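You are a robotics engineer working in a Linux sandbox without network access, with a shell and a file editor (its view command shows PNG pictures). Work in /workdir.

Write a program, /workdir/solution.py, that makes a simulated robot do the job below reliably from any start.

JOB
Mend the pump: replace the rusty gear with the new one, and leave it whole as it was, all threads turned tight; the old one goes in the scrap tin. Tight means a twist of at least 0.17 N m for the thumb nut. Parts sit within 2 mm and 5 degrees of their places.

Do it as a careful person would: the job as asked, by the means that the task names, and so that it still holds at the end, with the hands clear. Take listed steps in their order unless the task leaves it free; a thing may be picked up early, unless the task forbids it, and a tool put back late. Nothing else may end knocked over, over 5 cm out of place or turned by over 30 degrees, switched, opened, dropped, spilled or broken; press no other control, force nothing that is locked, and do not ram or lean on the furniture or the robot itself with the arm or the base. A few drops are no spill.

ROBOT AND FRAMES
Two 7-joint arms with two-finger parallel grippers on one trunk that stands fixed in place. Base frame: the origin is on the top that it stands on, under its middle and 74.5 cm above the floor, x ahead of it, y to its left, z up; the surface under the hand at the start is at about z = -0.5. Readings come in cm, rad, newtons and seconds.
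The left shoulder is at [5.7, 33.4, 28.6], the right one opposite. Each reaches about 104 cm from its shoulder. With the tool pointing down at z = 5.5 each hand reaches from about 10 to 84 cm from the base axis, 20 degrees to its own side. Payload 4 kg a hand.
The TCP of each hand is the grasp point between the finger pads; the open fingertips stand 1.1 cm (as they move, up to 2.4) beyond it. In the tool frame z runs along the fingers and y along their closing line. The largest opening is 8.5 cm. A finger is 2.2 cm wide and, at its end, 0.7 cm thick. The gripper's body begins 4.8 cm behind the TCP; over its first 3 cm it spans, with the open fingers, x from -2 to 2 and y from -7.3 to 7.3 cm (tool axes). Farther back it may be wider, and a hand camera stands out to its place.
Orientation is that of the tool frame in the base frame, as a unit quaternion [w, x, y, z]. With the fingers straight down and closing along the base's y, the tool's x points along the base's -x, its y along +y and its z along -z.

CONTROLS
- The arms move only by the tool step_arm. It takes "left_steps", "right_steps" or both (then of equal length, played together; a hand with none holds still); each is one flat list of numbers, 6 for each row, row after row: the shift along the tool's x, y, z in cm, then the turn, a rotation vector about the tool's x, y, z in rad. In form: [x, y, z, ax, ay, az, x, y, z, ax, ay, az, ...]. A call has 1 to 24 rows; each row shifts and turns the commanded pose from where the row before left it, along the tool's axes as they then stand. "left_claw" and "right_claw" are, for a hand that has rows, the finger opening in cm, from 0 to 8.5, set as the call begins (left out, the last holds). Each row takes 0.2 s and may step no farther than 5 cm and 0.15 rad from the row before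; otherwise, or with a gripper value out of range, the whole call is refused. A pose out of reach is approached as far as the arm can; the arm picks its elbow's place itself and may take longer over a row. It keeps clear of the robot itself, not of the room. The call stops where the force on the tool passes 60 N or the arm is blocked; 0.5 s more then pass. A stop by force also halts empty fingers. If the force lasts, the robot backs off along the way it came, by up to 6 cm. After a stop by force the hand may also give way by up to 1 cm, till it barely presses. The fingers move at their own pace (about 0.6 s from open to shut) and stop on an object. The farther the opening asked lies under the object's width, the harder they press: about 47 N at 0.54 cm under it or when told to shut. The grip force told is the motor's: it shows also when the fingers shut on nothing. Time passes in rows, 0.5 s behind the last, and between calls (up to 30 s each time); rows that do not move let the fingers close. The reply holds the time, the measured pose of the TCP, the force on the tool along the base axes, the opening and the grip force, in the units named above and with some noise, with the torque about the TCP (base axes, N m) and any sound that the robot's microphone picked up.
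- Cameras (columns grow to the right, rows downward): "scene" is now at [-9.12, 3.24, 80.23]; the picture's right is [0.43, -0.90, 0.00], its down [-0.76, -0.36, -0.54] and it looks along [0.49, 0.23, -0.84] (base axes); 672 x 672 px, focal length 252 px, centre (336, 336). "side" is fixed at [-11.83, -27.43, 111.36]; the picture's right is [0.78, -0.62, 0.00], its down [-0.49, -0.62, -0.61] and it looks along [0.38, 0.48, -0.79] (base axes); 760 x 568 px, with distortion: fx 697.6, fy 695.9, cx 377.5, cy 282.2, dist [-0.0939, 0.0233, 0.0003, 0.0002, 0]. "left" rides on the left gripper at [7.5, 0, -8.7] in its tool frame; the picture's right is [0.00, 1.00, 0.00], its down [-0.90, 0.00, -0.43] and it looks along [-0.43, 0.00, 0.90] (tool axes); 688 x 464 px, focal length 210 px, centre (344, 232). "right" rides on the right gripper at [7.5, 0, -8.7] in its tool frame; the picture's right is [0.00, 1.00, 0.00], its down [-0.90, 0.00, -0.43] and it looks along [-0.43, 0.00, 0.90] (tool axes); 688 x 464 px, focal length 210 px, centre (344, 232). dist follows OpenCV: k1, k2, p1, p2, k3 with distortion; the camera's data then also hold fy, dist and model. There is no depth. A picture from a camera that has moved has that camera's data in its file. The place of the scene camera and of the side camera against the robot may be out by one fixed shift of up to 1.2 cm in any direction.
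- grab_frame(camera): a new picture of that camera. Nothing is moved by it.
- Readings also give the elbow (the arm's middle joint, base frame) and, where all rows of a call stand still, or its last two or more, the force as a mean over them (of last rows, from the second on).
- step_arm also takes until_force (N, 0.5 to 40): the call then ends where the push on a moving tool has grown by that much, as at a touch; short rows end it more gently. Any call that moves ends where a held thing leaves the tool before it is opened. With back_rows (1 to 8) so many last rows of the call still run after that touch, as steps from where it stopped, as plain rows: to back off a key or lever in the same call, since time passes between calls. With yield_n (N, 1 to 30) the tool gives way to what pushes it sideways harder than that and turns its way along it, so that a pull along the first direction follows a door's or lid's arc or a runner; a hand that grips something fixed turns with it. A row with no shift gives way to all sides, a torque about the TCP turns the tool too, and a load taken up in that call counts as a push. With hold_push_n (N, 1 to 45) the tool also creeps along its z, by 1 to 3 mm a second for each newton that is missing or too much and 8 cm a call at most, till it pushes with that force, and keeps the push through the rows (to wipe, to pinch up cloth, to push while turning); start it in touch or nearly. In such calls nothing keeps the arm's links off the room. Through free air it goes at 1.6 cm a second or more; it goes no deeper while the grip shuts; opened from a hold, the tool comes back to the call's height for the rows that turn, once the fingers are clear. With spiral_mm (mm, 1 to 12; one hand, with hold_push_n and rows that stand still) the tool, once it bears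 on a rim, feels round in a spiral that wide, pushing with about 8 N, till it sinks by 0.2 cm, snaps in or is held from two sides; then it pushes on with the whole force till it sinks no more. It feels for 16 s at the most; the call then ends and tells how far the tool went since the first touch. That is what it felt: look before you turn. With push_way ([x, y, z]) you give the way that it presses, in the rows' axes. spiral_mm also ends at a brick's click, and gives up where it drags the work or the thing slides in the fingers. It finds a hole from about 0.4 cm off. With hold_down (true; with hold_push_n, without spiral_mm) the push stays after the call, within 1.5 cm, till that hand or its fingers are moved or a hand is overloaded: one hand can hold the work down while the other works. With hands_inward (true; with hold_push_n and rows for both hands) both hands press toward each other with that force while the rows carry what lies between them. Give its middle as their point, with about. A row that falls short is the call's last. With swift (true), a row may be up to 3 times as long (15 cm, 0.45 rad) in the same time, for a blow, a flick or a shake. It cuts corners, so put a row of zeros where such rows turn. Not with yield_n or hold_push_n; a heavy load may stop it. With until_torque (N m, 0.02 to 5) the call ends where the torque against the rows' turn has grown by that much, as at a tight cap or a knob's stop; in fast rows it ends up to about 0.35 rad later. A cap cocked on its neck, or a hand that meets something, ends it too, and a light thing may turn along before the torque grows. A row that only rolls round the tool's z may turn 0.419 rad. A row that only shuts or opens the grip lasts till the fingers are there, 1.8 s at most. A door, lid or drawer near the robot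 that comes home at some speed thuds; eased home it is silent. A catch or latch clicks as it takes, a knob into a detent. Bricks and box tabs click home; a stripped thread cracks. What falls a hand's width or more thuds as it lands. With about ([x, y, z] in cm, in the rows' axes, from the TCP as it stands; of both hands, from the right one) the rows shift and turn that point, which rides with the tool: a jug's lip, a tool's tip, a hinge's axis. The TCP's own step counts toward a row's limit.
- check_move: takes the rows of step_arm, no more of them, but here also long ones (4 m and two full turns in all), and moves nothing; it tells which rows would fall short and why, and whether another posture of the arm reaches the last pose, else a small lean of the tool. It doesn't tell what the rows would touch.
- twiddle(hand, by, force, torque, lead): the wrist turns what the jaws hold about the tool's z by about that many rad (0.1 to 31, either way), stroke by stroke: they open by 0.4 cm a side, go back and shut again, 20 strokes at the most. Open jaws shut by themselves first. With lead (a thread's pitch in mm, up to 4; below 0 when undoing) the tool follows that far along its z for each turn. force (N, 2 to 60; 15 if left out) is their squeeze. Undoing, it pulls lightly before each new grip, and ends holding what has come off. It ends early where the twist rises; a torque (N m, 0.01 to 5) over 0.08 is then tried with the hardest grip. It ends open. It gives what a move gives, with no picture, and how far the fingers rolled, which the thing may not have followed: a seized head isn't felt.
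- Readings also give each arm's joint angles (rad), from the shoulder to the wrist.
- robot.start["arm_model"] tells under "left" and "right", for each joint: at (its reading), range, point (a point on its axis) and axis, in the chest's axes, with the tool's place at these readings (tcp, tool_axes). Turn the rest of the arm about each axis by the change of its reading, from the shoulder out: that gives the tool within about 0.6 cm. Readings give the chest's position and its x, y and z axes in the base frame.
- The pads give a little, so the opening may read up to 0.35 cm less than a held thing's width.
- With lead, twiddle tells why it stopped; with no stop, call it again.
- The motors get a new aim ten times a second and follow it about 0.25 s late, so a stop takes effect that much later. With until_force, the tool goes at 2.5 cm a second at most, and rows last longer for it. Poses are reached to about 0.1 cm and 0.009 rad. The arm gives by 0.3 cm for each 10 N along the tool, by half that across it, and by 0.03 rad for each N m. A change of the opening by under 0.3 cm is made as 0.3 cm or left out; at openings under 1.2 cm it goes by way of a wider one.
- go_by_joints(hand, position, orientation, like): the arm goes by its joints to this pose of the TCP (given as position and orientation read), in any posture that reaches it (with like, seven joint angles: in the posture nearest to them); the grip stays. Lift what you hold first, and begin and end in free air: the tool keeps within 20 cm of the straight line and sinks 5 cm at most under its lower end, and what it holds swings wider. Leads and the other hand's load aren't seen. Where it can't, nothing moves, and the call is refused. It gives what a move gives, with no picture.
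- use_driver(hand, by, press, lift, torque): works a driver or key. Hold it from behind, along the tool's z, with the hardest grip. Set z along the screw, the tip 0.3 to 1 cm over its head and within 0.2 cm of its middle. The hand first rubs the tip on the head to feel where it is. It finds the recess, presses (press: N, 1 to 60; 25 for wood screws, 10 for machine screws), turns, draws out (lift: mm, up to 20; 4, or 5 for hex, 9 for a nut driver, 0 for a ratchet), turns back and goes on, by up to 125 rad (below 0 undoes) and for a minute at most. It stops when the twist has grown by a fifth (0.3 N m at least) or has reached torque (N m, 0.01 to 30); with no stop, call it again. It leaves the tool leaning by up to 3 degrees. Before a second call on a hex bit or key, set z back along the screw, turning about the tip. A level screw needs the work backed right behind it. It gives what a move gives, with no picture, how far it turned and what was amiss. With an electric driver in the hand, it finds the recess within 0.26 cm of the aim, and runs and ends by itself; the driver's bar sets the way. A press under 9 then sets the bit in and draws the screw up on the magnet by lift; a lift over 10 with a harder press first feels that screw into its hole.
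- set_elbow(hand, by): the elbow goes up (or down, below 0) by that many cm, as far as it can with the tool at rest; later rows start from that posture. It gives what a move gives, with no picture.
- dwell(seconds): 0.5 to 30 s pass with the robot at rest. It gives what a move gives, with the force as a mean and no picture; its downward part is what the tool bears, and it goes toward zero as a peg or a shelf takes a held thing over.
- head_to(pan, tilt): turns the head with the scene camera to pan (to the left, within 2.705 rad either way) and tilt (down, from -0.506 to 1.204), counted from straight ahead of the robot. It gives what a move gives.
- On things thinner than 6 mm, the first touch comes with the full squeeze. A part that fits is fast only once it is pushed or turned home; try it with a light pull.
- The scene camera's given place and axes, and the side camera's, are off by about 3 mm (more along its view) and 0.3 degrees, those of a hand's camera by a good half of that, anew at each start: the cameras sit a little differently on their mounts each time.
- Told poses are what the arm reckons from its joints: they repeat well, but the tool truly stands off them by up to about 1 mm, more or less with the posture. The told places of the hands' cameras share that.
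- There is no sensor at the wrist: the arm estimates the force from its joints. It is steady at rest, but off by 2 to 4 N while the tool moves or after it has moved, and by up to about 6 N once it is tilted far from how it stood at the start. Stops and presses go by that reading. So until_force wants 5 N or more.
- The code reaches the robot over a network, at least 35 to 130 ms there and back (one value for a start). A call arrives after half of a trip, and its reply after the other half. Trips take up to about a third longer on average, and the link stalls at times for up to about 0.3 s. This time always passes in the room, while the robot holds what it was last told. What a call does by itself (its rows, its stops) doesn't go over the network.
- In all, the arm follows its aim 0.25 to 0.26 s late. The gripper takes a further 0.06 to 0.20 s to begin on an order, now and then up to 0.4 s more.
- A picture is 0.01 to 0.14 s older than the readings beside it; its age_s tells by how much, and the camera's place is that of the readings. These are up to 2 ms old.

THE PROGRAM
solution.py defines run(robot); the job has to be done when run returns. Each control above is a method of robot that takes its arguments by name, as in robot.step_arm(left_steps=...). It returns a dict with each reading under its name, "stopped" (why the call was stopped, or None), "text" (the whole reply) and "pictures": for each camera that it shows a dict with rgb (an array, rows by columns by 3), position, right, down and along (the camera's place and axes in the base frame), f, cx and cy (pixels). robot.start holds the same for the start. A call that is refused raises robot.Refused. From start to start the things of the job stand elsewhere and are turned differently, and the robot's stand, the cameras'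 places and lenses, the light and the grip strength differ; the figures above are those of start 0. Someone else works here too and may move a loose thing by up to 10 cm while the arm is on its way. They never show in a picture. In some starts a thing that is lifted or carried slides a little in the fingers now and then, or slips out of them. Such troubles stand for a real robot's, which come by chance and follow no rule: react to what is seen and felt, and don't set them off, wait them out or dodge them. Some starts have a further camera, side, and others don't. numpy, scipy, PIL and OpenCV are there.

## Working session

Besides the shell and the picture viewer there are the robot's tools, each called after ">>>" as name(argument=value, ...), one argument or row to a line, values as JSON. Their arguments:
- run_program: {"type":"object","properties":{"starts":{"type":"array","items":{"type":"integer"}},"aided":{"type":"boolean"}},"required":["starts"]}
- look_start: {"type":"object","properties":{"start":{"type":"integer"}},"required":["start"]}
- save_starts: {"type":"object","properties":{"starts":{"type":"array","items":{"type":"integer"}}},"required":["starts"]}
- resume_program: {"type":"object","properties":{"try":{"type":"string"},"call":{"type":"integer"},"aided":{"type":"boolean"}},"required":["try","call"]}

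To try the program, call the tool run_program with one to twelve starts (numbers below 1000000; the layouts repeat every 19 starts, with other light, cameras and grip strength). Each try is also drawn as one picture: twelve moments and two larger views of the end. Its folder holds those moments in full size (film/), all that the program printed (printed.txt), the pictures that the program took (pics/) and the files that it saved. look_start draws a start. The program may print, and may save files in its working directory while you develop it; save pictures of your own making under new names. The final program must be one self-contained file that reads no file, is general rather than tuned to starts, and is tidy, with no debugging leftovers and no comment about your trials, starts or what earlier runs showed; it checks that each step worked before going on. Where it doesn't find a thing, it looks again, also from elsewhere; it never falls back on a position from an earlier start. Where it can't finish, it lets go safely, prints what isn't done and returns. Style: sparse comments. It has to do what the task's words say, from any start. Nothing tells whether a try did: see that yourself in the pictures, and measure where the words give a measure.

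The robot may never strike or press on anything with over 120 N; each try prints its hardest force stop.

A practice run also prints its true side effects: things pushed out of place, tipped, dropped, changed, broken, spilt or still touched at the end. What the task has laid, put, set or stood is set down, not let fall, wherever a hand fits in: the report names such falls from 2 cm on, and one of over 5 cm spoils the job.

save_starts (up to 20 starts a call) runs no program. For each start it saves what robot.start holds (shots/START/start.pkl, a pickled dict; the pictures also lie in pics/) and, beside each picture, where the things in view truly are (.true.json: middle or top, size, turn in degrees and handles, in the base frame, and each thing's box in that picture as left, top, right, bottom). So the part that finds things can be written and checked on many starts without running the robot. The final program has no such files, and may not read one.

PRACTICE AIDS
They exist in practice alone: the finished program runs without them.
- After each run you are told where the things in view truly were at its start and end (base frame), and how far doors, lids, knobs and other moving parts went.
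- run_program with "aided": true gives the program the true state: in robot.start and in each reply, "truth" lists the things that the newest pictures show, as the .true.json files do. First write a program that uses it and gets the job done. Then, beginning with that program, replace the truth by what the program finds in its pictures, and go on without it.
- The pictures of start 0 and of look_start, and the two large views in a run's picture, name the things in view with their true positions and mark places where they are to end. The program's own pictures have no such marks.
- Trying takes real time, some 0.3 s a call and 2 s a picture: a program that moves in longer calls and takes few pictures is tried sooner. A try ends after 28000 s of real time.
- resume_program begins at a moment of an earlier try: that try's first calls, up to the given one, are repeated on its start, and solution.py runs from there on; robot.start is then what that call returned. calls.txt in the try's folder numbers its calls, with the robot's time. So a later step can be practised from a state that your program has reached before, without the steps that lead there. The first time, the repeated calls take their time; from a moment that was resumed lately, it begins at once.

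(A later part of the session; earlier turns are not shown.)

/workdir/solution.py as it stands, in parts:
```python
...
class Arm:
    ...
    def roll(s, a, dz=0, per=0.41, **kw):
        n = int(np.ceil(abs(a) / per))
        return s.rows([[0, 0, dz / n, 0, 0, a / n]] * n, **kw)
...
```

>>> run_program(
  starts=[0],
  aided=true,
)

```text
start 0: the program ran to its end; ended at 108 s after 48 calls; force stops 0; side effects: pump nut is still touched; picture: runs/005_start0/film.png
truly, at the start (base frame, cm): drive gear middle [29.2, 22.4, 4.6], turned -93.0 degrees; new gear middle [28.6, 2.7, 3.4], turned 55.0 degrees; pump cover middle [29.1, 20.6, 5.4], turned -93.0 degrees; thumb nut middle [26.7, 25.2, 6.2], turned -93.0 degrees; thumb nut middle [31.9, 25.0, 6.4], turned -10.0 degrees; thumb nut middle [26.3, 16.2, 6.2], turned -93.0 degrees; thumb nut middle [31.5, 16.0, 6.4], turned 98.0 degrees; rusty gear middle [29.0, 18.8, 3.9], turned -78.0 degrees; pump scrap top [31.7, 44.0, 1.4], turned -93.0 degrees; leaflet middle [55.1, 19.4, 12.8], turned -93.0 degrees; pump body middle [29.1, 20.6, 3.8], turned -93.0 degrees; pump board middle [29.6, 20.6, 0.9], turned -93.0 degrees; scrap tin middle [31.7, 44.0, 2.5], turned -93.0 degrees
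truly, at the end (base frame, cm): drive gear middle [29.2, 22.4, 4.6], turned -93.0 degrees; new gear middle [28.6, 2.7, 3.4], turned 55.0 degrees; pump cover middle [29.1, 20.6, 5.4], turned -93.0 degrees; thumb nut middle [26.7, 25.2, 6.2], turned -93.0 degrees; thumb nut middle [31.9, 24.9, 6.4], turned -10.0 degrees; thumb nut middle [26.2, 16.3, 9.7], turned 129.0 degrees; thumb nut middle [31.5, 15.9, 6.4], turned 98.0 degrees; rusty gear middle [29.0, 18.8, 3.9], turned -78.0 degrees; pump scrap top [31.7, 44.0, 1.4], turned -93.0 degrees; pump body middle [29.1, 20.6, 3.8], turned -93.0 degrees; pump board middle [29.6, 20.6, 0.9], turned -93.0 degrees; leaflet middle [55.1, 19.4, 12.8], turned -93.0 degrees; scrap tin middle [31.7, 44.0, 2.5], turned -93.0 degrees
 0.007] F [0.6, -2.5, -0.2] Tz -0.07 w 2.36 46.3 j7 1.852 
undo t 25.6 z 8.85 e [0.03 0.04 0.04] [ 0.001 -0.002  0.005] F [2.2, -0.4, -0.4] Tz 0.13 w 2.4 47.5 j7 1.922 
undo t 36.9 z 8.9 e [ 0.02  0.02 -0.01] [ 0.004 -0.005  0.006] F [3.6, 0.7, -5.3] Tz -0.17 w 2.4 46.8 j7 1.901 
undo t 48.6 z 9.13 e [-0.02 -0.    0.12] [0.    0.    0.006] F [0.4, 0.6, 0.7] Tz 0.08 w 2.36 46.5 j7 1.878 
undo t 60.1 z 9.26 e [0.03 0.03 0.14] [ 0.001 -0.002  0.001] F [2.2, -0.3, -0.8] Tz -0.08 w 2.36 46.5 j7 1.812 
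undo t 71.3 z 9.34 e [-0.04  0.01  0.12] [ 0.001 -0.004  0.001] F [0.5, -0.4, -0.2] Tz 0.02 w 2.36 46.3 j7 1.843 
undo t 82.8 z 9.47 e [0.   0.01 0.15] [ 0.003 -0.003  0.006] F [-1.5, -0.1, -2.6] Tz 0.11 w 2.4 47.1 j7 1.815 
rest t 84.2 z 9.46 e [0.   0.01 0.14] [ 0.001 -0.002  0.003] F [-1.0, 0.9, -1.4] Tz 0.05 w 2.4 46.7 j7 1.815 
    [([26.7, 25.2, 6.2], -93.0, 0), ([31.9, 24.9, 6.4], -10.0, 0), ([26.3, 16.2, 6.9], -169.0, 0), ([31.5, 16.0, 6.4], 98.0, 0)]
pull t 85.6 z 9.47 e [0.   0.01 0.05] [ 0.001 -0.002  0.003] F [-1.1, 1.4, -3.9] Tz 0.01 w 2.4 46.7 j7 1.815 
pull t 86.9 z 9.47 e [ 0.    0.01 -0.05] [ 0.001 -0.002  0.003] F [-1.0, 1.7, -7.3] Tz 0.02 w 2.4 46.8 j7 1.815 
pull t 88.3 z 9.47 e [ 0.    0.01 -0.15] [ 0.001 -0.002  0.003] F [-0.8, 1.9, -10.5] Tz 0.03 w 2.4 46.6 j7 1.815 
    [([26.7, 25.2, 6.2], -93.0, 0), ([31.9, 24.9, 6.4], -10.0, 0), ([26.3, 16.2, 6.9], -169.0, 0), ([31.5, 15.9, 6.4], 98.0, 0)]
undo t 101.1 z 9.63 e [0.03 0.02 0.2 ] [0.003 0.003 0.005] F [1.5, 0.0, 0.5] Tz -0.02 w 2.4 47.3 j7 1.861 
rest t 102.5 z 9.61 e [-0.02  0.01  0.18] [0.001 0.003 0.003] F [1.0, -0.1, 0.6] Tz -0.09 w 2.4 46.3 j7 1.857 
    [([26.7, 25.2, 6.2], -93.0, 0), ([31.9, 24.9, 6.4], -10.0, 0), ([26.2, 16.2, 7.0], 129.0, 0), ([31.5, 15.9, 6.4], 98.0, 0)]
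pull t 103.9 z 9.69 e [-0.02  0.02  0.16] [0.001 0.003 0.003] F [1.0, 0.7, 0.7] Tz -0.16 w 2.4 47.0 j7 1.857 
pull t 105.2 z 9.77 e [-0.04  0.02  0.14] [0.001 0.003 0.003] F [0.2, 0.1, 0.2] Tz -0.27 w 2.4 47.1 j7 1.857 
pull t 106.6 z 9.93 e [-0.03  0.01  0.2 ] [0.001 0.003 0.003] F [1.1, 0.5, 0.2] Tz -0.29 w 2.4 47.2 j7 1.859 
    [([26.7, 25.2, 6.2], -93.0, 0), ([31.9, 24.9, 6.4], -10.0, 0), ([26.2, 16.2, 7.4], 129.0, 0), ([31.5, 15.9, 6.4], 98.0, 0)]
lift t 108.1 z 12.27 e [-0.07  0.06  0.27] [0.001 0.003 0.003] F [0.3, -0.1, -0.2] Tz -0.16 w 2.4 46.7 j7 1.88 
    [([26.7, 25.2, 6.2], -93.0, 0), ([31.9, 24.9, 6.4], -10.0, 0), ([26.2, 16.3, 9.7], 129.0, 0), ([31.5, 15.9, 6.4], 98.0, 0)]
real 219.30152010917664
```

```bash
cd /workdir; head -c 2000 runs/005_start0/printed.txt | cut -c1-300
```

```text
roll t 6.6 z 11.99 e [-0.1   0.07 -0.01] [ 0.    -0.003 -0.002] F [0.4, -0.3, 1.0] Tz -0.25 w 3.32 0.0 j7 -1.901 
down t 7.3 z 8.62 e [-0.04  0.02  0.02] [ 0.    -0.003 -0.002] F [0.0, 0.9, 0.4] Tz -0.16 w 3.32 0.0 j7 -1.876 
undo t 13.1 z 8.7 e [ 0.02 -0.01 -0.  ] [-0.002 -0.001  0.007] F [0.6, -2.5, -0.2] Tz -0.07 w 2.36 46.3 j7 1.852 
undo t 25.6 z 8.85 e [0.03 0.04 0.04] [ 0.001 -0.002  0.005] F [2.2, -0.4, -0.4] Tz 0.13 w 2.4 47.5 j7 1.922 
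undo t 36.9 z 8.9 e [ 0.02  0.02 -0.01] [ 0.004 -0.005  0.006] F [3.6, 0.7, -5.3] Tz -0.17 w 2.4 46.8 j7 1.901 
undo t 48.6 z 9.13 e [-0.02 -0.    0.12] [0.    0.    0.006] F [0.4, 0.6, 0.7] Tz 0.08 w 2.36 46.5 j7 1.878 
undo t 60.1 z 9.26 e [0.03 0.03 0.14] [ 0.001 -0.002  0.001] F [2.2, -0.3, -0.8] Tz -0.08 w 2.36 46.5 j7 1.812 
undo t 71.3 z 9.34 e [-0.04  0.01  0.12] [ 0.001 -0.004  0.001] F [0.5, -0.4, -0.2] Tz 0.02 w 2.36 46.3 j7 1.843 
undo t 82.8 z 9.47 e [0.   0.01 0.15] [ 0.003 -0.003  0.006] F [-1.5, -0.1, -2.6] Tz 0.11 w 2.4 47.1 j7 1.815 
rest t 84.2 z 9.46 e [0.   0.01 0.14] [ 0.001 -0.002  0.003] F [-1.0, 0.9, -1.4] Tz 0.05 w 2.4 46.7 j7 1.815 
    [([26.7, 25.2, 6.2], -93.0, 0), ([31.9, 24.9, 6.4], -10.0, 0), ([26.3, 16.2, 6.9], -169.0, 0), ([31.5, 16.0, 6.4], 98.0, 0)]
pull t 85.6 z 9.47 e [0.   0.01 0.05] [ 0.001 -0.002  0.003] F [-1.1, 1.4, -3.9] Tz 0.01 w 2.4 46.7 j7 1.815 
pull t 86.9 z 9.47 e [ 0.    0.01 -0.05] [ 0.001 -0.002  0.003] F [-1.0, 1.7, -7.3] Tz 0.02 w 2.4 46.8 j7 1.815 
pull t 88.3 z 9.47 e [ 0.    0.01 -0.15] [ 0.001 -0.002  0.003] F [-0.8, 1.9, -10.5] Tz 0.03 w 2.4 46.6 j7 1.815 
    [([26.7, 25.2, 6.2], -93.0, 0), ([31.9, 24.9, 6.4], -10.0, 0), ([26.3, 16.2, 6.9], -169.0, 0), ([31.5, 15.9, 6.4], 98.0, 0)]
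undo t 101.1 z 9.63 e [0.03 0.02 0.2 ] [0.003 0.003 0.005] F [1.5, 0.0, 0.5] Tz -0.02 w 2.4 47.3 j7 1.861 
rest t 102.5 z 9.61 e [-0.02  0.01  0.18] [0.001 0.003 0.003] F [1.0, -0.1, 0.6] Tz -0.09 w 2.4 46.3 j7 1.857 
    [([26.7, 25.2, 6.2], -93.0, 0), ([31.9, 24.9, 6.4], -10.0, 0), ([
```

```bash
cd /workdir
cat > motion.py <<'E'
import cv2
import numpy as np
from scipy.spatial.transform import Rotation

UP = np.array([0.0, 0.0, 1.0])
FLIP = np.diag([1.0, -1.0, -1.0])
STILL = [0.0] * 6


class Trouble(Exception):
    pass


def wrap(angle, period=2 * np.pi):
    return (angle + period / 2) % period - period / 2


def rot(vector):
    return Rotation.from_rotvec(vector).as_matrix()


def rotvec(matrix):
    return Rotation.from_matrix(matrix).as_rotvec()


def level(angle):
    return np.array([np.cos(angle), np.sin(angle), 0.0])


def bearing(vector):
    return float(np.arctan2(vector[1], vector[0]))


def apart(a, b):
    return float(np.hypot(a[0] - b[0], a[1] - b[1]))


def swing(axis):
    """The rotation vector that tips the vertical onto axis."""
    normal = np.cross(UP, axis)
    size = np.linalg.norm(normal)
    return normal / max(size, 1e-9) * np.arctan2(size, axis[2])


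def tool(heading, lean=(0, 0, 0)):
    """Fingers down, the camera on the side of heading, then tipped by lean."""
    return rot(lean) @ rot(UP * heading) @ FLIP


def heading_and_lean(R):
    lean = swing(-R[:, 2])
    return bearing(rot(-lean) @ R[:, 0]), lean


class Arm:
    def __init__(self, robot, hand, reply):
        self.robot, self.hand, self.reply = robot, hand, reply
        chest = np.array(robot.start["chest position"])
        self.shoulder = chest + robot.start["arm_model"][hand]["point"][1]
        self.resync()

    def read(self, name):
        return np.array(self.reply[f"{self.hand}_{name}"])

    @property
    def p(self):
        return self.read("position")

    @property
    def R(self):
        return Rotation.from_quat(np.roll(self.read("orientation"), -1)).as_matrix()

    @property
    def width(self):
        return float(self.read("gripper_width"))

    @property
    def heading(self):
        return heading_and_lean(self.aim_R)[0]

    def resync(self):
        self.aim, self.aim_R = self.p, self.R

    def outward(self, p):
        return bearing(p - self.shoulder)

    def wrist(self, p, heading):
        """Roughly the last joint's angle, which cannot pass half a turn."""
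        return wrap(heading - self.outward(p))

    def step(self, rows, claw=None, **options):
        if claw is not None:
            options[f"{self.hand}_claw"] = float(claw)
        rows = np.reshape(rows, (-1, 6))
        for first in range(0, len(rows), 24):
            part = rows[first:first + 24]
            options[f"{self.hand}_steps"] = part.ravel().tolist()
            self.reply = self.robot.step_arm(**options)
            if self.reply["stopped"]:
                self.resync()
                return self.reply["stopped"]
            for row in part:
                self.aim = self.aim + self.aim_R @ row[:3]
                self.aim_R = self.aim_R @ rot(row[3:])
        return None

    def rows(self, poses, pace=4.0):
        rows, p0, R0 = [], self.aim, self.aim_R
        for p1, R1 in poses:
            (h0, lean0), (h1, lean1) = heading_and_lean(R0), heading_and_lean(R1)
            turn = self.wrist(p1, h1) - self.wrist(p0, h0) + wrap(self.outward(p1) - self.outward(p0))
            upright = max(np.linalg.norm(lean0), np.linalg.norm(lean1)) < 1e-6
            angle = abs(turn) + np.linalg.norm(lean1 - lean0)
            count = int(max(np.linalg.norm(p1 - p0) / pace, angle / (0.28 if upright else 0.14))) + 1
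            shift = (p1 - p0) / count
            for share in np.arange(1, count + 1) / count:
                R = tool(h0 + share * turn, lean0 + share * (lean1 - lean0))
                rows.append(np.r_[R0.T @ shift, rotvec(R0.T @ R)].round(7))
                R0 = R
            p0 = p1
        return rows

    def move(self, p, R=None, pace=4.0, **options):
        return self.step(self.rows([(p, self.aim_R if R is None else R)], pace), **options)

    def claw(self, opening):
        return self.step([STILL], claw=opening)

    def rest(self, count=3):
        return self.step([STILL] * count)

    def settle(self):
        """In free air: take out what is left between the aim and the measured pose."""
        p, R = self.aim, self.aim_R
        self.rest(2)
        for _ in range(3):
            if np.linalg.norm(self.p - p) < 0.05 and np.linalg.norm(rotvec(R.T @ self.R)) < 0.008:
                break
            self.resync()
            self.step(self.rows([(p, R)]) + [STILL] * 2)

    def twist(self, angle, advance=0.0, claw=None, pace=0.4, **options):
        count = int(abs(angle) / pace) + 1
        rows = [[0, 0, advance / count, 0, 0, angle / count]] * count
        return self.step(rows if claw is None else [STILL] + rows, claw, **options)
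E
cat > dev.py <<'E'

import pickle, time
class Guard:
    def __init__(s, robot, calls=600, secs=900):
        s._r, s._n, s._t, s.count = robot, calls, time.time() + secs, 0
        s.start, s.Refused = robot.start, robot.Refused
    def __getattr__(s, k):
        s.count += 1
        if s.count > s._n or time.time() > s._t: raise SystemExit('guard')
        return getattr(s._r, k)
def extra(r):
    return [l for l in r['text'].split('\n') if not l.startswith(('left_','right_','chest','head','t:', 'right joints', 'left joints'))]
SHOTS = []
T0 = time.time()
def shot(a, name):
    r = a.robot.grab_frame(camera=a.hand)
    SHOTS.append(dict(r['pictures'][a.hand], name=name, p=a.p, R=a.R, w=a.width, truth=r.get('truth')))
    return r.get('truth')
def say(a, tag):
    r, h = a.reply, a.hand
    print(a.robot.count, tag, 't', r['t'], 'z', r[h+'_position'][2], 'e', np.round(a.p - a.aim, 2), np.round(rotvec(a.R @ a.aim_R.T), 3), 'F', r[h+'_force'], 'Tz', r[h+'_ft_torque'][2], 'w', r[h+'_gripper_width'], r[h+'_finger_force'], 'j7', r[h+'_joint angles'][6], extra(r) or '')
def save():
    print('real', time.time() - T0)
    pickle.dump(SHOTS, open('shots.pkl', 'wb'))
E
cat > exp.py <<'E'

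def run(robot):
    try: job(Guard(robot, 700, 3300))
    finally: save()

def job(robot):
    T = {t['name']: t for t in robot.start['truth']}
    F = {}
    def upd(truth):
        for t in truth: T[t['name']] = t
        b = T['pump body']; F['c'] = np.r_[b['centre'][:2], b['foot_top_z'][0]]; F['yaw'] = np.radians(b['yaw'])
        return truth
    upd([])
    P = lambda u, v, w: F['c'] + rot(UP * F['yaw']) @ [u, v, w]
    arms = sorted([Arm(robot, h, robot.start) for h in ('left', 'right')], key=lambda a: abs(apart(a.shoulder, F['c']) - 47))
    a, idle = arms
    print(a.hand)
    side = np.sign(idle.shoulder[1])
    cands = [idle.shoulder + 36 * level(side * x) + 16 * UP for x in np.arange(-0.3, 1.4, 0.1)]
    cands = [p for p in cands if (rot(-UP * F['yaw']) @ (p - F['c']))[1] < 22] or [idle.p + 10 * UP]
    idle.move(cands[-1], tool(idle.heading + idle.outward(cands[-1]) - idle.outward(idle.p))); say(idle, 'park')
    zb = F['c'][2]
    def at(p, z): return np.r_[p[:2], zb + z]
    def views(p, name, rels, z=9.6, back=3.0):
        for rel in rels:
            h = a.outward(p) + rel
            a.move(at(p - back * level(h), z), tool(h), claw=8.5); a.rest(1)
            tr = upd(shot(a, name))
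        return tr
    def near_heading(p, h, period):
        o = a.outward(p)
        c = [x for x in wrap(h - o, period) + period * np.arange(-12, 13) if abs(x) < 2.6]
        return o + min(c, key=lambda x: abs(x - a.wrist(a.aim, a.heading)))
    def show(tr, name): print('    ', [(t['centre'], t['yaw'], t['tilt']) for t in tr if t['name'] == name])
    def lower(z, tag, f=6):
        a.move(at(a.aim, z + 0.4))
        a.move(at(a.aim, z - 0.5), pace=0.15, until_force=f); say(a, tag)
    a.move(at(F['c'], 22), tool(a.outward(F['c']) + np.clip(a.wrist(a.aim, a.heading), -2.4, 2.4))); a.rest(1); shot(a, 'over')
    s = np.sign(a.wrist(a.aim, a.heading))
    views(F['c'], 'pump', s * np.array([2.36, 0.8, -0.8, -2.36]))
    studs = [(4.5, -2.6), (-4.5, 2.6), (-4.5, -2.6), (4.5, 2.6)]
    taken = [(np.array(T['new gear']['centre']), 4), (P(-12.5, 4.5, 0), 2), (P(14.7, 1.5, 0), 2), (P(-3, 0, 0), 7), (P(3, 0, 0), 7), (P(-23.5, 1.5, 0), 8)]
    def spot(src, r):
        c = [P(u, v, 0) for u in np.arange(-30, 31) for v in np.arange(-9, 10)]
        c = [p for p in c if all(apart(p, q) > r + k for q, k in taken) and 30 < apart(p, a.shoulder) < 66 and apart(p, idle.shoulder) > 21 and apart(p, [0, 0]) > 20]
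        p = min(c, key=lambda p: apart(p, src)); taken.append((p, r)); return p
    S = 2.8
    places = []
    for u, v in studs:
        tr = views(F['c'], 'pump1', [-2.36])
        n = min([t for t in tr if t['name'] == 'thumb nut'], key=lambda t: apart(t['centre'], P(u, v, 0)))
        p = (P(u, v, 0) + n['centre']) / 2; top = n['foot_top_z'][1] - zb
        a.move(at(p, 10), tool(a.outward(p) - S), claw=3.3); a.settle()
        print(robot.check_move(**{a.hand + '_steps': [0, 0, 2.4, 0, 0, 0] + [0, 0, 0, 0, 0, -0.4] * 14})['text'])
        a.move(at(p, top + 1.2), until_force=8); say(a, 'down')
        z0 = top
        for i in range(10):
            a.twist(-2 * S, -2 * S / 6.283 * 0.125, claw=0); top += 2 * S / 6.283 * 0.125; say(a, 'undo')
            if top > 7.12:
                a.step([[0, 0, -0.3, 0, 0, 0]] + [STILL] * 3); say(a, 'pull')
                if a.read('force')[2] > -4: break
            a.claw(3.3)
            a.move(at(p, top + 1.2), tool(a.outward(p) - S)); say(a, 'back')
        else: return
        a.move(at(p, 11.4), until_force=10); say(a, 'lift'); show(shot(a, 'heldnut'), 'thumb nut')
        q = spot(p, 3); places.append(q)
        a.move(at(q, 11.4), tool(a.outward(q) + 2.4)); say(a, 'carry')
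        lower(3.7, 'set'); shot(a, 'setnut')
        a.claw(3.6); a.move(at(q, 10), tool(a.heading)); a.settle(); show(shot(a, 'leftnut'), 'thumb nut')
    views(F['c'], 'covered', [2.36, 0.8])
    a.move(at(F['c'], 10), tool(near_heading(F['c'], F['yaw'], np.pi)), claw=3.6); a.settle()
    hc = a.heading - F['yaw']
    a.move(at(F['c'], 6.65), until_force=8); say(a, 'down'); a.claw(0); say(a, 'grip'); shot(a, 'gripcover')
    a.move(at(F['c'], 11.2), until_force=12); say(a, 'lift'); show(shot(a, 'heldcover'), 'pump cover')
    qc = spot(F['c'], 6.8)
    a.move(at(qc, 11.2)); lower(3.45, 'set'); a.claw(3.8); a.move(at(qc, 10), tool(a.heading)); a.settle()
    views(F['c'], 'open', [2.36, 0.8, -0.8])
    p = (P(1.8, 0, 0) + T['rusty gear']['centre']) / 2
    a.move(at(p, 10), tool(near_heading(p, F['yaw'], np.pi)), claw=2.4); a.settle()
    a.move(at(p, 5.9), until_force=8); say(a, 'down'); a.claw(0); say(a, 'grip'); shot(a, 'gripold')
    a.move(at(p, 12.8), until_force=12); say(a, 'lift'); show(shot(a, 'heldold'), 'rusty gear')
    q = np.array(T['scrap tin']['centre']); d = apart(q, a.shoulder)
    tilt = np.arcsin(np.clip((d - 66) / 31, 0, 0.7))
    R = tool(a.outward(q), -tilt * level(a.outward(q) + np.pi / 2))
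    a.move(at(q, 13), R); say(a, 'tin'); shot(a, 'tin')
    a.move(at(q, 7.5)); a.move(at(q, 4), pace=0.2, until_force=6); say(a, 'set')
    a.claw(3); a.move(at(q, 13)); a.settle(); show(shot(a, 'tin'), 'rusty gear')
    a.move(at(F['c'], 13), tool(a.outward(F['c'])))
    tr = views(F['c'], 'empty', [0.8, -0.8, -2.36]); show(tr, 'drive gear')
    for k in range(3):
        g = np.array(T['new gear']['centre'])
        show(views(g, 'gear', [-2.0, 0, 2.0] if k == 0 else [1.0]), 'new gear')
        if apart(g, T['new gear']['centre']) < 0.2: break
    g = np.array(T['new gear']['centre'])
    p = P(1.8, 0, 0); h1 = a.outward(p) + wrap(F['yaw'] - a.outward(p), np.pi)
    want = 2 * F['yaw'] + np.radians(15 - T['drive gear']['yaw'])
    h0 = h1 + wrap(np.radians(T['new gear']['yaw']) - want, np.pi / 6)
    a.move(at(g, 9), tool(h0), claw=2.6); a.settle()
    a.move(at(g, 5.4), until_force=8); say(a, 'down'); a.claw(0); say(a, 'grip'); shot(a, 'gripnew')
    a.move(at(g, 12.8)); a.move(at(p, 12.8), tool(h1)); a.move(at(p, 9)); a.settle(); say(a, 'over'); show(shot(a, 'heldnew'), 'new gear')
    a.move(at(p, 5.5), pace=0.25, until_force=6); say(a, 'insert')
    if a.p[2] - zb > 6.1:
        show(shot(a, 'stuck'), 'new gear')
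        a.step([STILL] * 2, hold_push_n=8, spiral_mm=2); say(a, 'spiral')
    a.claw(2.4); a.move(at(p, 10), tool(a.heading)); a.settle()
    tr = views(F['c'], 'mended', [0.8, -0.8]); show(tr, 'new gear'); show(tr, 'drive gear')
    if T['new gear']['foot_top_z'][0] - zb > 0.7: return
    show(views(qc, 'cover', [-2.0, 0, 2.0]), 'pump cover')
    c = np.array(T['pump cover']['centre'])
    if apart(c, qc) < 0.15: c = (c + qc) / 2
    a.move(at(c, 8), tool(np.radians(T['pump cover']['yaw']) + hc), claw=3.6); a.settle()
    a.move(at(c, 3.45), until_force=8); a.claw(0); say(a, 'grip'); shot(a, 'gripcover')
    a.move(at(c, 11.2)); a.move(at(F['c'], 11.2), tool(F['yaw'] + hc)); a.settle(); show(shot(a, 'heldcover'), 'pump cover')
    a.move(at(F['c'], 6.3), pace=0.25, until_force=7); say(a, 'insert')
    if a.p[2] - zb > 6.85:
        show(shot(a, 'stuck'), 'pump cover')
        a.step([STILL] * 2, hold_push_n=8, spiral_mm=2); say(a, 'spiral')
    a.claw(3.6); a.move(at(F['c'], 10), tool(a.heading)); a.settle()
    show(views(F['c'], 'covered', [0.8, -0.8]), 'pump cover')
    if T['pump cover']['foot_top_z'][0] - zb > 3.4: return
    for k, ((u, v), q) in enumerate(zip(studs, places)):
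        tr = views(q, 'nut', [-0.8, -2.4], z=8.6)
        n = min([t for t in tr if t['name'] == 'thumb nut' and t['centre'][2] < zb + 2], key=lambda t: apart(t['centre'], q))
        c = np.array(n['centre']); print(n)
        if n['tilt'] > 5: continue
        if apart(c, q) < 0.15: c = (c + q) / 2
        a.move(at(c, 7), tool(a.outward(c) - S), claw=3.6); a.settle()
        a.move(at(c, 3.6), until_force=8); a.claw(0); say(a, 'grip')
        p = P(u, v, 0)
        a.move(at(c, 11)); a.move(at(p, 11), tool(a.outward(p) - S)); a.move(at(p, 9.5)); a.settle(); show(shot(a, 'heldnut'), 'thumb nut')
        a.move(at(p, 8.0), pace=0.15, until_force=5); say(a, 'on')
        if a.p[2] - zb > 8.7:
            a.step([STILL] * 2, hold_push_n=6, spiral_mm=2); say(a, 'spiral'); a.resync()
        z = a.p[2] - zb
        for i in range(10):
            stop = a.twist(2 * S, 2 * S / 6.283 * 0.125, claw=0, **(dict(until_torque=0.15 + 0.05 * k) if k else {})); z = max(7.6, z - 0.111); say(a, 'do')
            if i in (0, 1) or stop or i > 6:
                a.rest(5); say(a, 'rest'); show([t for t in shot(a, 'screw') if apart(t.get('centre', [0, 0]), p) < 1], 'thumb nut')
            a.claw(3.3)
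            if stop or i > 6: a.rest(5); say(a, 'free')
            if i >= 8 or (stop and i > 6): break
            a.move(at(p, z), tool(a.outward(p) - S)); say(a, 'back')
        a.move(at(p, 10), tool(a.heading)); a.settle()
        views(F['c'], 'pump2', [0.8])
    a.move(at(F['c'], 20))
E
cat motion.py dev.py exp.py > solution.py; python3 -c "import solution"
```

```text
(no output)
```

>>> run_program(
  starts=[13,5,9],
  aided=true,
)

```text
start 13: the program crashed; ended at 10 s after 8 calls; force stops 0; side effects: none; picture: runs/006_start13/film.png
truly, at the start (base frame, cm): drive gear middle [26.0, 26.8, 4.5], turned -85.0 degrees; new gear middle [29.4, 4.6, 3.2], turned 17.0 degrees; pump cover middle [26.1, 25.0, 5.2], turned -85.0 degrees; thumb nut middle [23.1, 29.3, 6.2], turned -150.0 degrees; thumb nut middle [28.3, 29.8, 6.3], turned -137.0 degrees; thumb nut middle [24.0, 20.3, 6.3], turned 129.0 degrees; thumb nut middle [29.1, 20.8, 6.2], turned -20.0 degrees; rusty gear middle [26.3, 23.3, 3.7], turned -70.0 degrees; pump scrap top [25.5, 48.6, 1.3], turned -85.0 degrees; leaflet middle [52.0, 27.4, 12.6], turned -85.0 degrees; pump body middle [26.1, 25.0, 3.6], turned -85.0 degrees; pump board middle [26.6, 25.1, 0.7], turned -85.0 degrees; scrap tin middle [25.5, 48.6, 2.4], turned -85.0 degrees
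truly, at the end (base frame, cm): drive gear middle [26.0, 26.8, 4.5], turned -85.0 degrees; new gear middle [29.4, 4.6, 3.2], turned 17.0 degrees; pump cover middle [26.1, 25.0, 5.2], turned -85.0 degrees; thumb nut middle [23.1, 29.3, 6.2], turned -150.0 degrees; thumb nut middle [28.3, 29.8, 6.3], turned -137.0 degrees; thumb nut middle [24.0, 20.3, 6.3], turned 129.0 degrees; thumb nut middle [29.1, 20.8, 6.2], turned -20.0 degrees; rusty gear middle [26.3, 23.3, 3.7], turned -70.0 degrees; pump scrap top [25.5, 48.6, 1.3], turned -85.0 degrees; pump body middle [26.1, 25.0, 3.6], turned -85.0 degrees; pump board middle [26.6, 25.1, 0.7], turned -85.0 degrees; leaflet middle [52.0, 27.4, 12.6], turned -85.0 degrees; scrap tin middle [25.5, 48.6, 2.4], turned -85.0 degrees
right
1 park t 3.0 z 44.58 e [ 0.17 -0.01 -0.  ] [-0.002 -0.001 -0.003] F [0.1, -0.2, 0.4] Tz -0.04 w 8.51 0.1 j7 -2.375 
real 8.582509756088257
Traceback (most recent call last):
  File "solution.py", line 172, in run
    try: job(Guard(robot, 700, 3300))
         ~~~^^^^^^^^^^^^^^^^^^^^^^^^^
  File "solution.py", line 209, in job
    views(F['c'], 'pump', s * np.array([2.36, 0.8, -0.8, -2.36]))
    ~~~~~^^^^^^^^^^^^^^^^^^^^^^^^^^^^^^^^^^^^^^^^^^^^^^^^^^^^^^^^
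  File "solution.py", line 196, in views
    a.move(at(p - back * level(h), z), tool(h), claw=8.5); a.rest(1)
    ~~~~~~^^^^^^^^^^^^^^^^^^^^^^^^^^^^^^^^^^^^^^^^^^^^^^^
  File "solution.py", line 124, in move
    return self.step(self.rows([(p, self.aim_R if R is None else R)], pace), **options)
           ~~~~~~~~~^^^^^^^^^^^^^^^^^^^^^^^^^^^^^^^^^^^^^^^^^^^^^^^^^^^^^^^^^^^^^^^^^^^
  File "solution.py", line 98, in step
    self.reply = self.robot.step_arm(**options)
                 ~~~~~~~~~~~~~~~~~~~^^^^^^^^^^^
Refused: row 1 steps farther than a row can; nothing moved

start 5: the program crashed; ended at 8 s after 8 calls; force stops 0; side effects: none; picture: runs/006_start5/film.png
truly, at the start (base frame, cm): drive gear middle [23.9, -8.5, 4.3], turned -82.0 degrees; new gear middle [23.8, -23.3, 3.0], turned -171.0 degrees; pump cover middle [24.1, -10.3, 5.0], turned -82.0 degrees; thumb nut middle [20.9, -6.2, 6.1], turned -98.0 degrees; thumb nut middle [26.1, -5.4, 6.0], turned -94.0 degrees; thumb nut middle [22.2, -15.1, 5.9], turned -82.0 degrees; thumb nut middle [27.3, -14.4, 5.9], turned -82.0 degrees; rusty gear middle [24.4, -12.0, 3.5], turned -67.0 degrees; pump scrap top [22.4, 13.2, 1.1], turned -82.0 degrees; leaflet middle [50.0, -6.0, 12.4], turned -83.0 degrees; scrap tin middle [22.4, 13.2, 2.2], turned -82.0 degrees; pump body middle [24.1, -10.3, 3.4], turned -82.0 degrees; pump board middle [24.6, -10.2, 0.5], turned -82.0 degrees
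truly, at the end (base frame, cm): drive gear middle [23.9, -8.5, 4.3], turned -82.0 degrees; new gear middle [23.8, -23.3, 3.0], turned -171.0 degrees; pump cover middle [24.1, -10.3, 5.0], turned -82.0 degrees; thumb nut middle [20.9, -6.2, 6.1], turned -98.0 degrees; thumb nut middle [26.1, -5.4, 6.0], turned -94.0 degrees; thumb nut middle [22.2, -15.1, 5.9], turned -82.0 degrees; thumb nut middle [27.3, -14.4, 5.9], turned -82.0 degrees; rusty gear middle [24.4, -12.0, 3.5], turned -67.0 degrees; pump scrap top [22.4, 13.2, 1.1], turned -82.0 degrees; pump body middle [24.1, -10.3, 3.4], turned -82.0 degrees; pump board middle [24.6, -10.2, 0.5], turned -82.0 degrees; leaflet middle [50.0, -6.0, 12.4], turned -83.0 degrees; scrap tin middle [22.4, 13.2, 2.2], turned -82.0 degrees
left
1 park t 3.1 z 44.57 e [-0.06 -0.03 -0.02] [ 0.006  0.001 -0.003] F [0.5, 1.4, 1.4] Tz 0.07 w 8.52 0.1 j7 2.505 
real 7.787745475769043
Traceback (most recent call last):
  File "solution.py", line 172, in run
    try: job(Guard(robot, 700, 3300))
         ~~~^^^^^^^^^^^^^^^^^^^^^^^^^
  File "solution.py", line 209, in job
    views(F['c'], 'pump', s * np.array([2.36, 0.8, -0.8, -2.36]))
    ~~~~~^^^^^^^^^^^^^^^^^^^^^^^^^^^^^^^^^^^^^^^^^^^^^^^^^^^^^^^^
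  File "solution.py", line 196, in views
    a.move(at(p - back * level(h), z), tool(h), claw=8.5); a.rest(1)
    ~~~~~~^^^^^^^^^^^^^^^^^^^^^^^^^^^^^^^^^^^^^^^^^^^^^^^
  File "solution.py", line 124, in move
    return self.step(self.rows([(p, self.aim_R if R is None else R)], pace), **options)
           ~~~~~~~~~^^^^^^^^^^^^^^^^^^^^^^^^^^^^^^^^^^^^^^^^^^^^^^^^^^^^^^^^^^^^^^^^^^^
  File "solution.py", line 98, in step
    self.reply = self.robot.step_arm(**options)
                 ~~~~~~~~~~~~~~~~~~~^^^^^^^^^^^
Refused: row 1 steps farther than a row can; nothing moved

start 9: the program crashed; ended at 9 s after 8 calls; force stops 0; side effects: none; picture: runs/006_start9/film.png
truly, at the start (base frame, cm): drive gear middle [45.1, 4.2, 4.6], turned -167.0 degrees; new gear middle [34.8, -1.1, 3.4], turned 23.0 degrees; pump cover middle [43.4, 3.7, 5.4], turned -167.0 degrees; thumb nut middle [47.2, 7.3, 6.4], turned -66.0 degrees; thumb nut middle [48.4, 2.3, 6.4], turned -176.0 degrees; thumb nut middle [38.4, 5.2, 6.2], turned -167.0 degrees; thumb nut middle [39.6, 0.2, 6.4], turned -118.0 degrees; rusty gear middle [41.6, 3.3, 3.9], turned -152.0 degrees; pump scrap top [66.6, 7.7, 1.4], turned -167.0 degrees; leaflet middle [47.2, -22.2, 12.8], turned -167.0 degrees; pump body middle [43.4, 3.7, 3.8], turned -167.0 degrees; pump board middle [43.5, 3.2, 0.9], turned -167.0 degrees; scrap tin middle [66.6, 7.7, 2.5], turned -167.0 degrees
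truly, at the end (base frame, cm): drive gear middle [45.1, 4.2, 4.6], turned -167.0 degrees; new gear middle [34.8, -1.1, 3.4], turned 23.0 degrees; pump cover middle [43.4, 3.7, 5.4], turned -167.0 degrees; thumb nut middle [47.2, 7.3, 6.4], turned -66.0 degrees; thumb nut middle [48.4, 2.3, 6.4], turned -176.0 degrees; thumb nut middle [38.4, 5.2, 6.2], turned -167.0 degrees; thumb nut middle [39.6, 0.2, 6.4], turned -118.0 degrees; rusty gear middle [41.6, 3.3, 3.9], turned -152.0 degrees; pump scrap top [66.6, 7.7, 1.4], turned -167.0 degrees; pump body middle [43.4, 3.7, 3.8], turned -167.0 degrees; pump board middle [43.5, 3.2, 0.9], turned -167.0 degrees; scrap tin middle [66.6, 7.7, 2.5], turned -167.0 degrees; leaflet middle [47.2, -22.2, 12.8], turned -167.0 degrees
left
1 park t 1.2 z 46.48 e [ 0.   -0.04  0.02] [ 0.002 -0.002  0.   ] F [0.5, 0.3, -0.6] Tz -0.11 w 8.5 0.1 j7 2.665 
real 7.927546739578247
Traceback (most recent call last):
  File "solution.py", line 172, in run
    try: job(Guard(robot, 700, 3300))
         ~~~^^^^^^^^^^^^^^^^^^^^^^^^^
  File "solution.py", line 209, in job
    views(F['c'], 'pump', s * np.array([2.36, 0.8, -0.8, -2.36]))
    ~~~~~^^^^^^^^^^^^^^^^^^^^^^^^^^^^^^^^^^^^^^^^^^^^^^^^^^^^^^^^
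  File "solution.py", line 196, in views
    a.move(at(p - back * level(h), z), tool(h), claw=8.5); a.rest(1)
    ~~~~~~^^^^^^^^^^^^^^^^^^^^^^^^^^^^^^^^^^^^^^^^^^^^^^^
  File "solution.py", line 124, in move
    return self.step(self.rows([(p, self.aim_R if R is None else R)], pace), **options)
           ~~~~~~~~~^^^^^^^^^^^^^^^^^^^^^^^^^^^^^^^^^^^^^^^^^^^^^^^^^^^^^^^^^^^^^^^^^^^
  File "solution.py", line 98, in step
    self.reply = self.robot.step_arm(**options)
                 ~~~~~~~~~~~~~~~~~~~^^^^^^^^^^^
Refused: row 1 steps farther than a row can; nothing moved
```

```bash
cd /workdir; ls runs
```

```text
002_start0
003_start0
004_start0
005_start0
006_start13
006_start5
006_start9
```

```bash
cd /workdir && python3 - <<'E'
s=open('motion.py').read()
s=s.replace("            upright = max(np.linalg.norm(lean0), np.linalg.norm(lean1)) < 1e-6\n","").replace("(0.28 if upright else 0.14)","0.145")
open('motion.py','w').write(s)
E
cat motion.py dev.py exp.py > solution.py; python3 -c "import solution"
```

```text
(no output)
```

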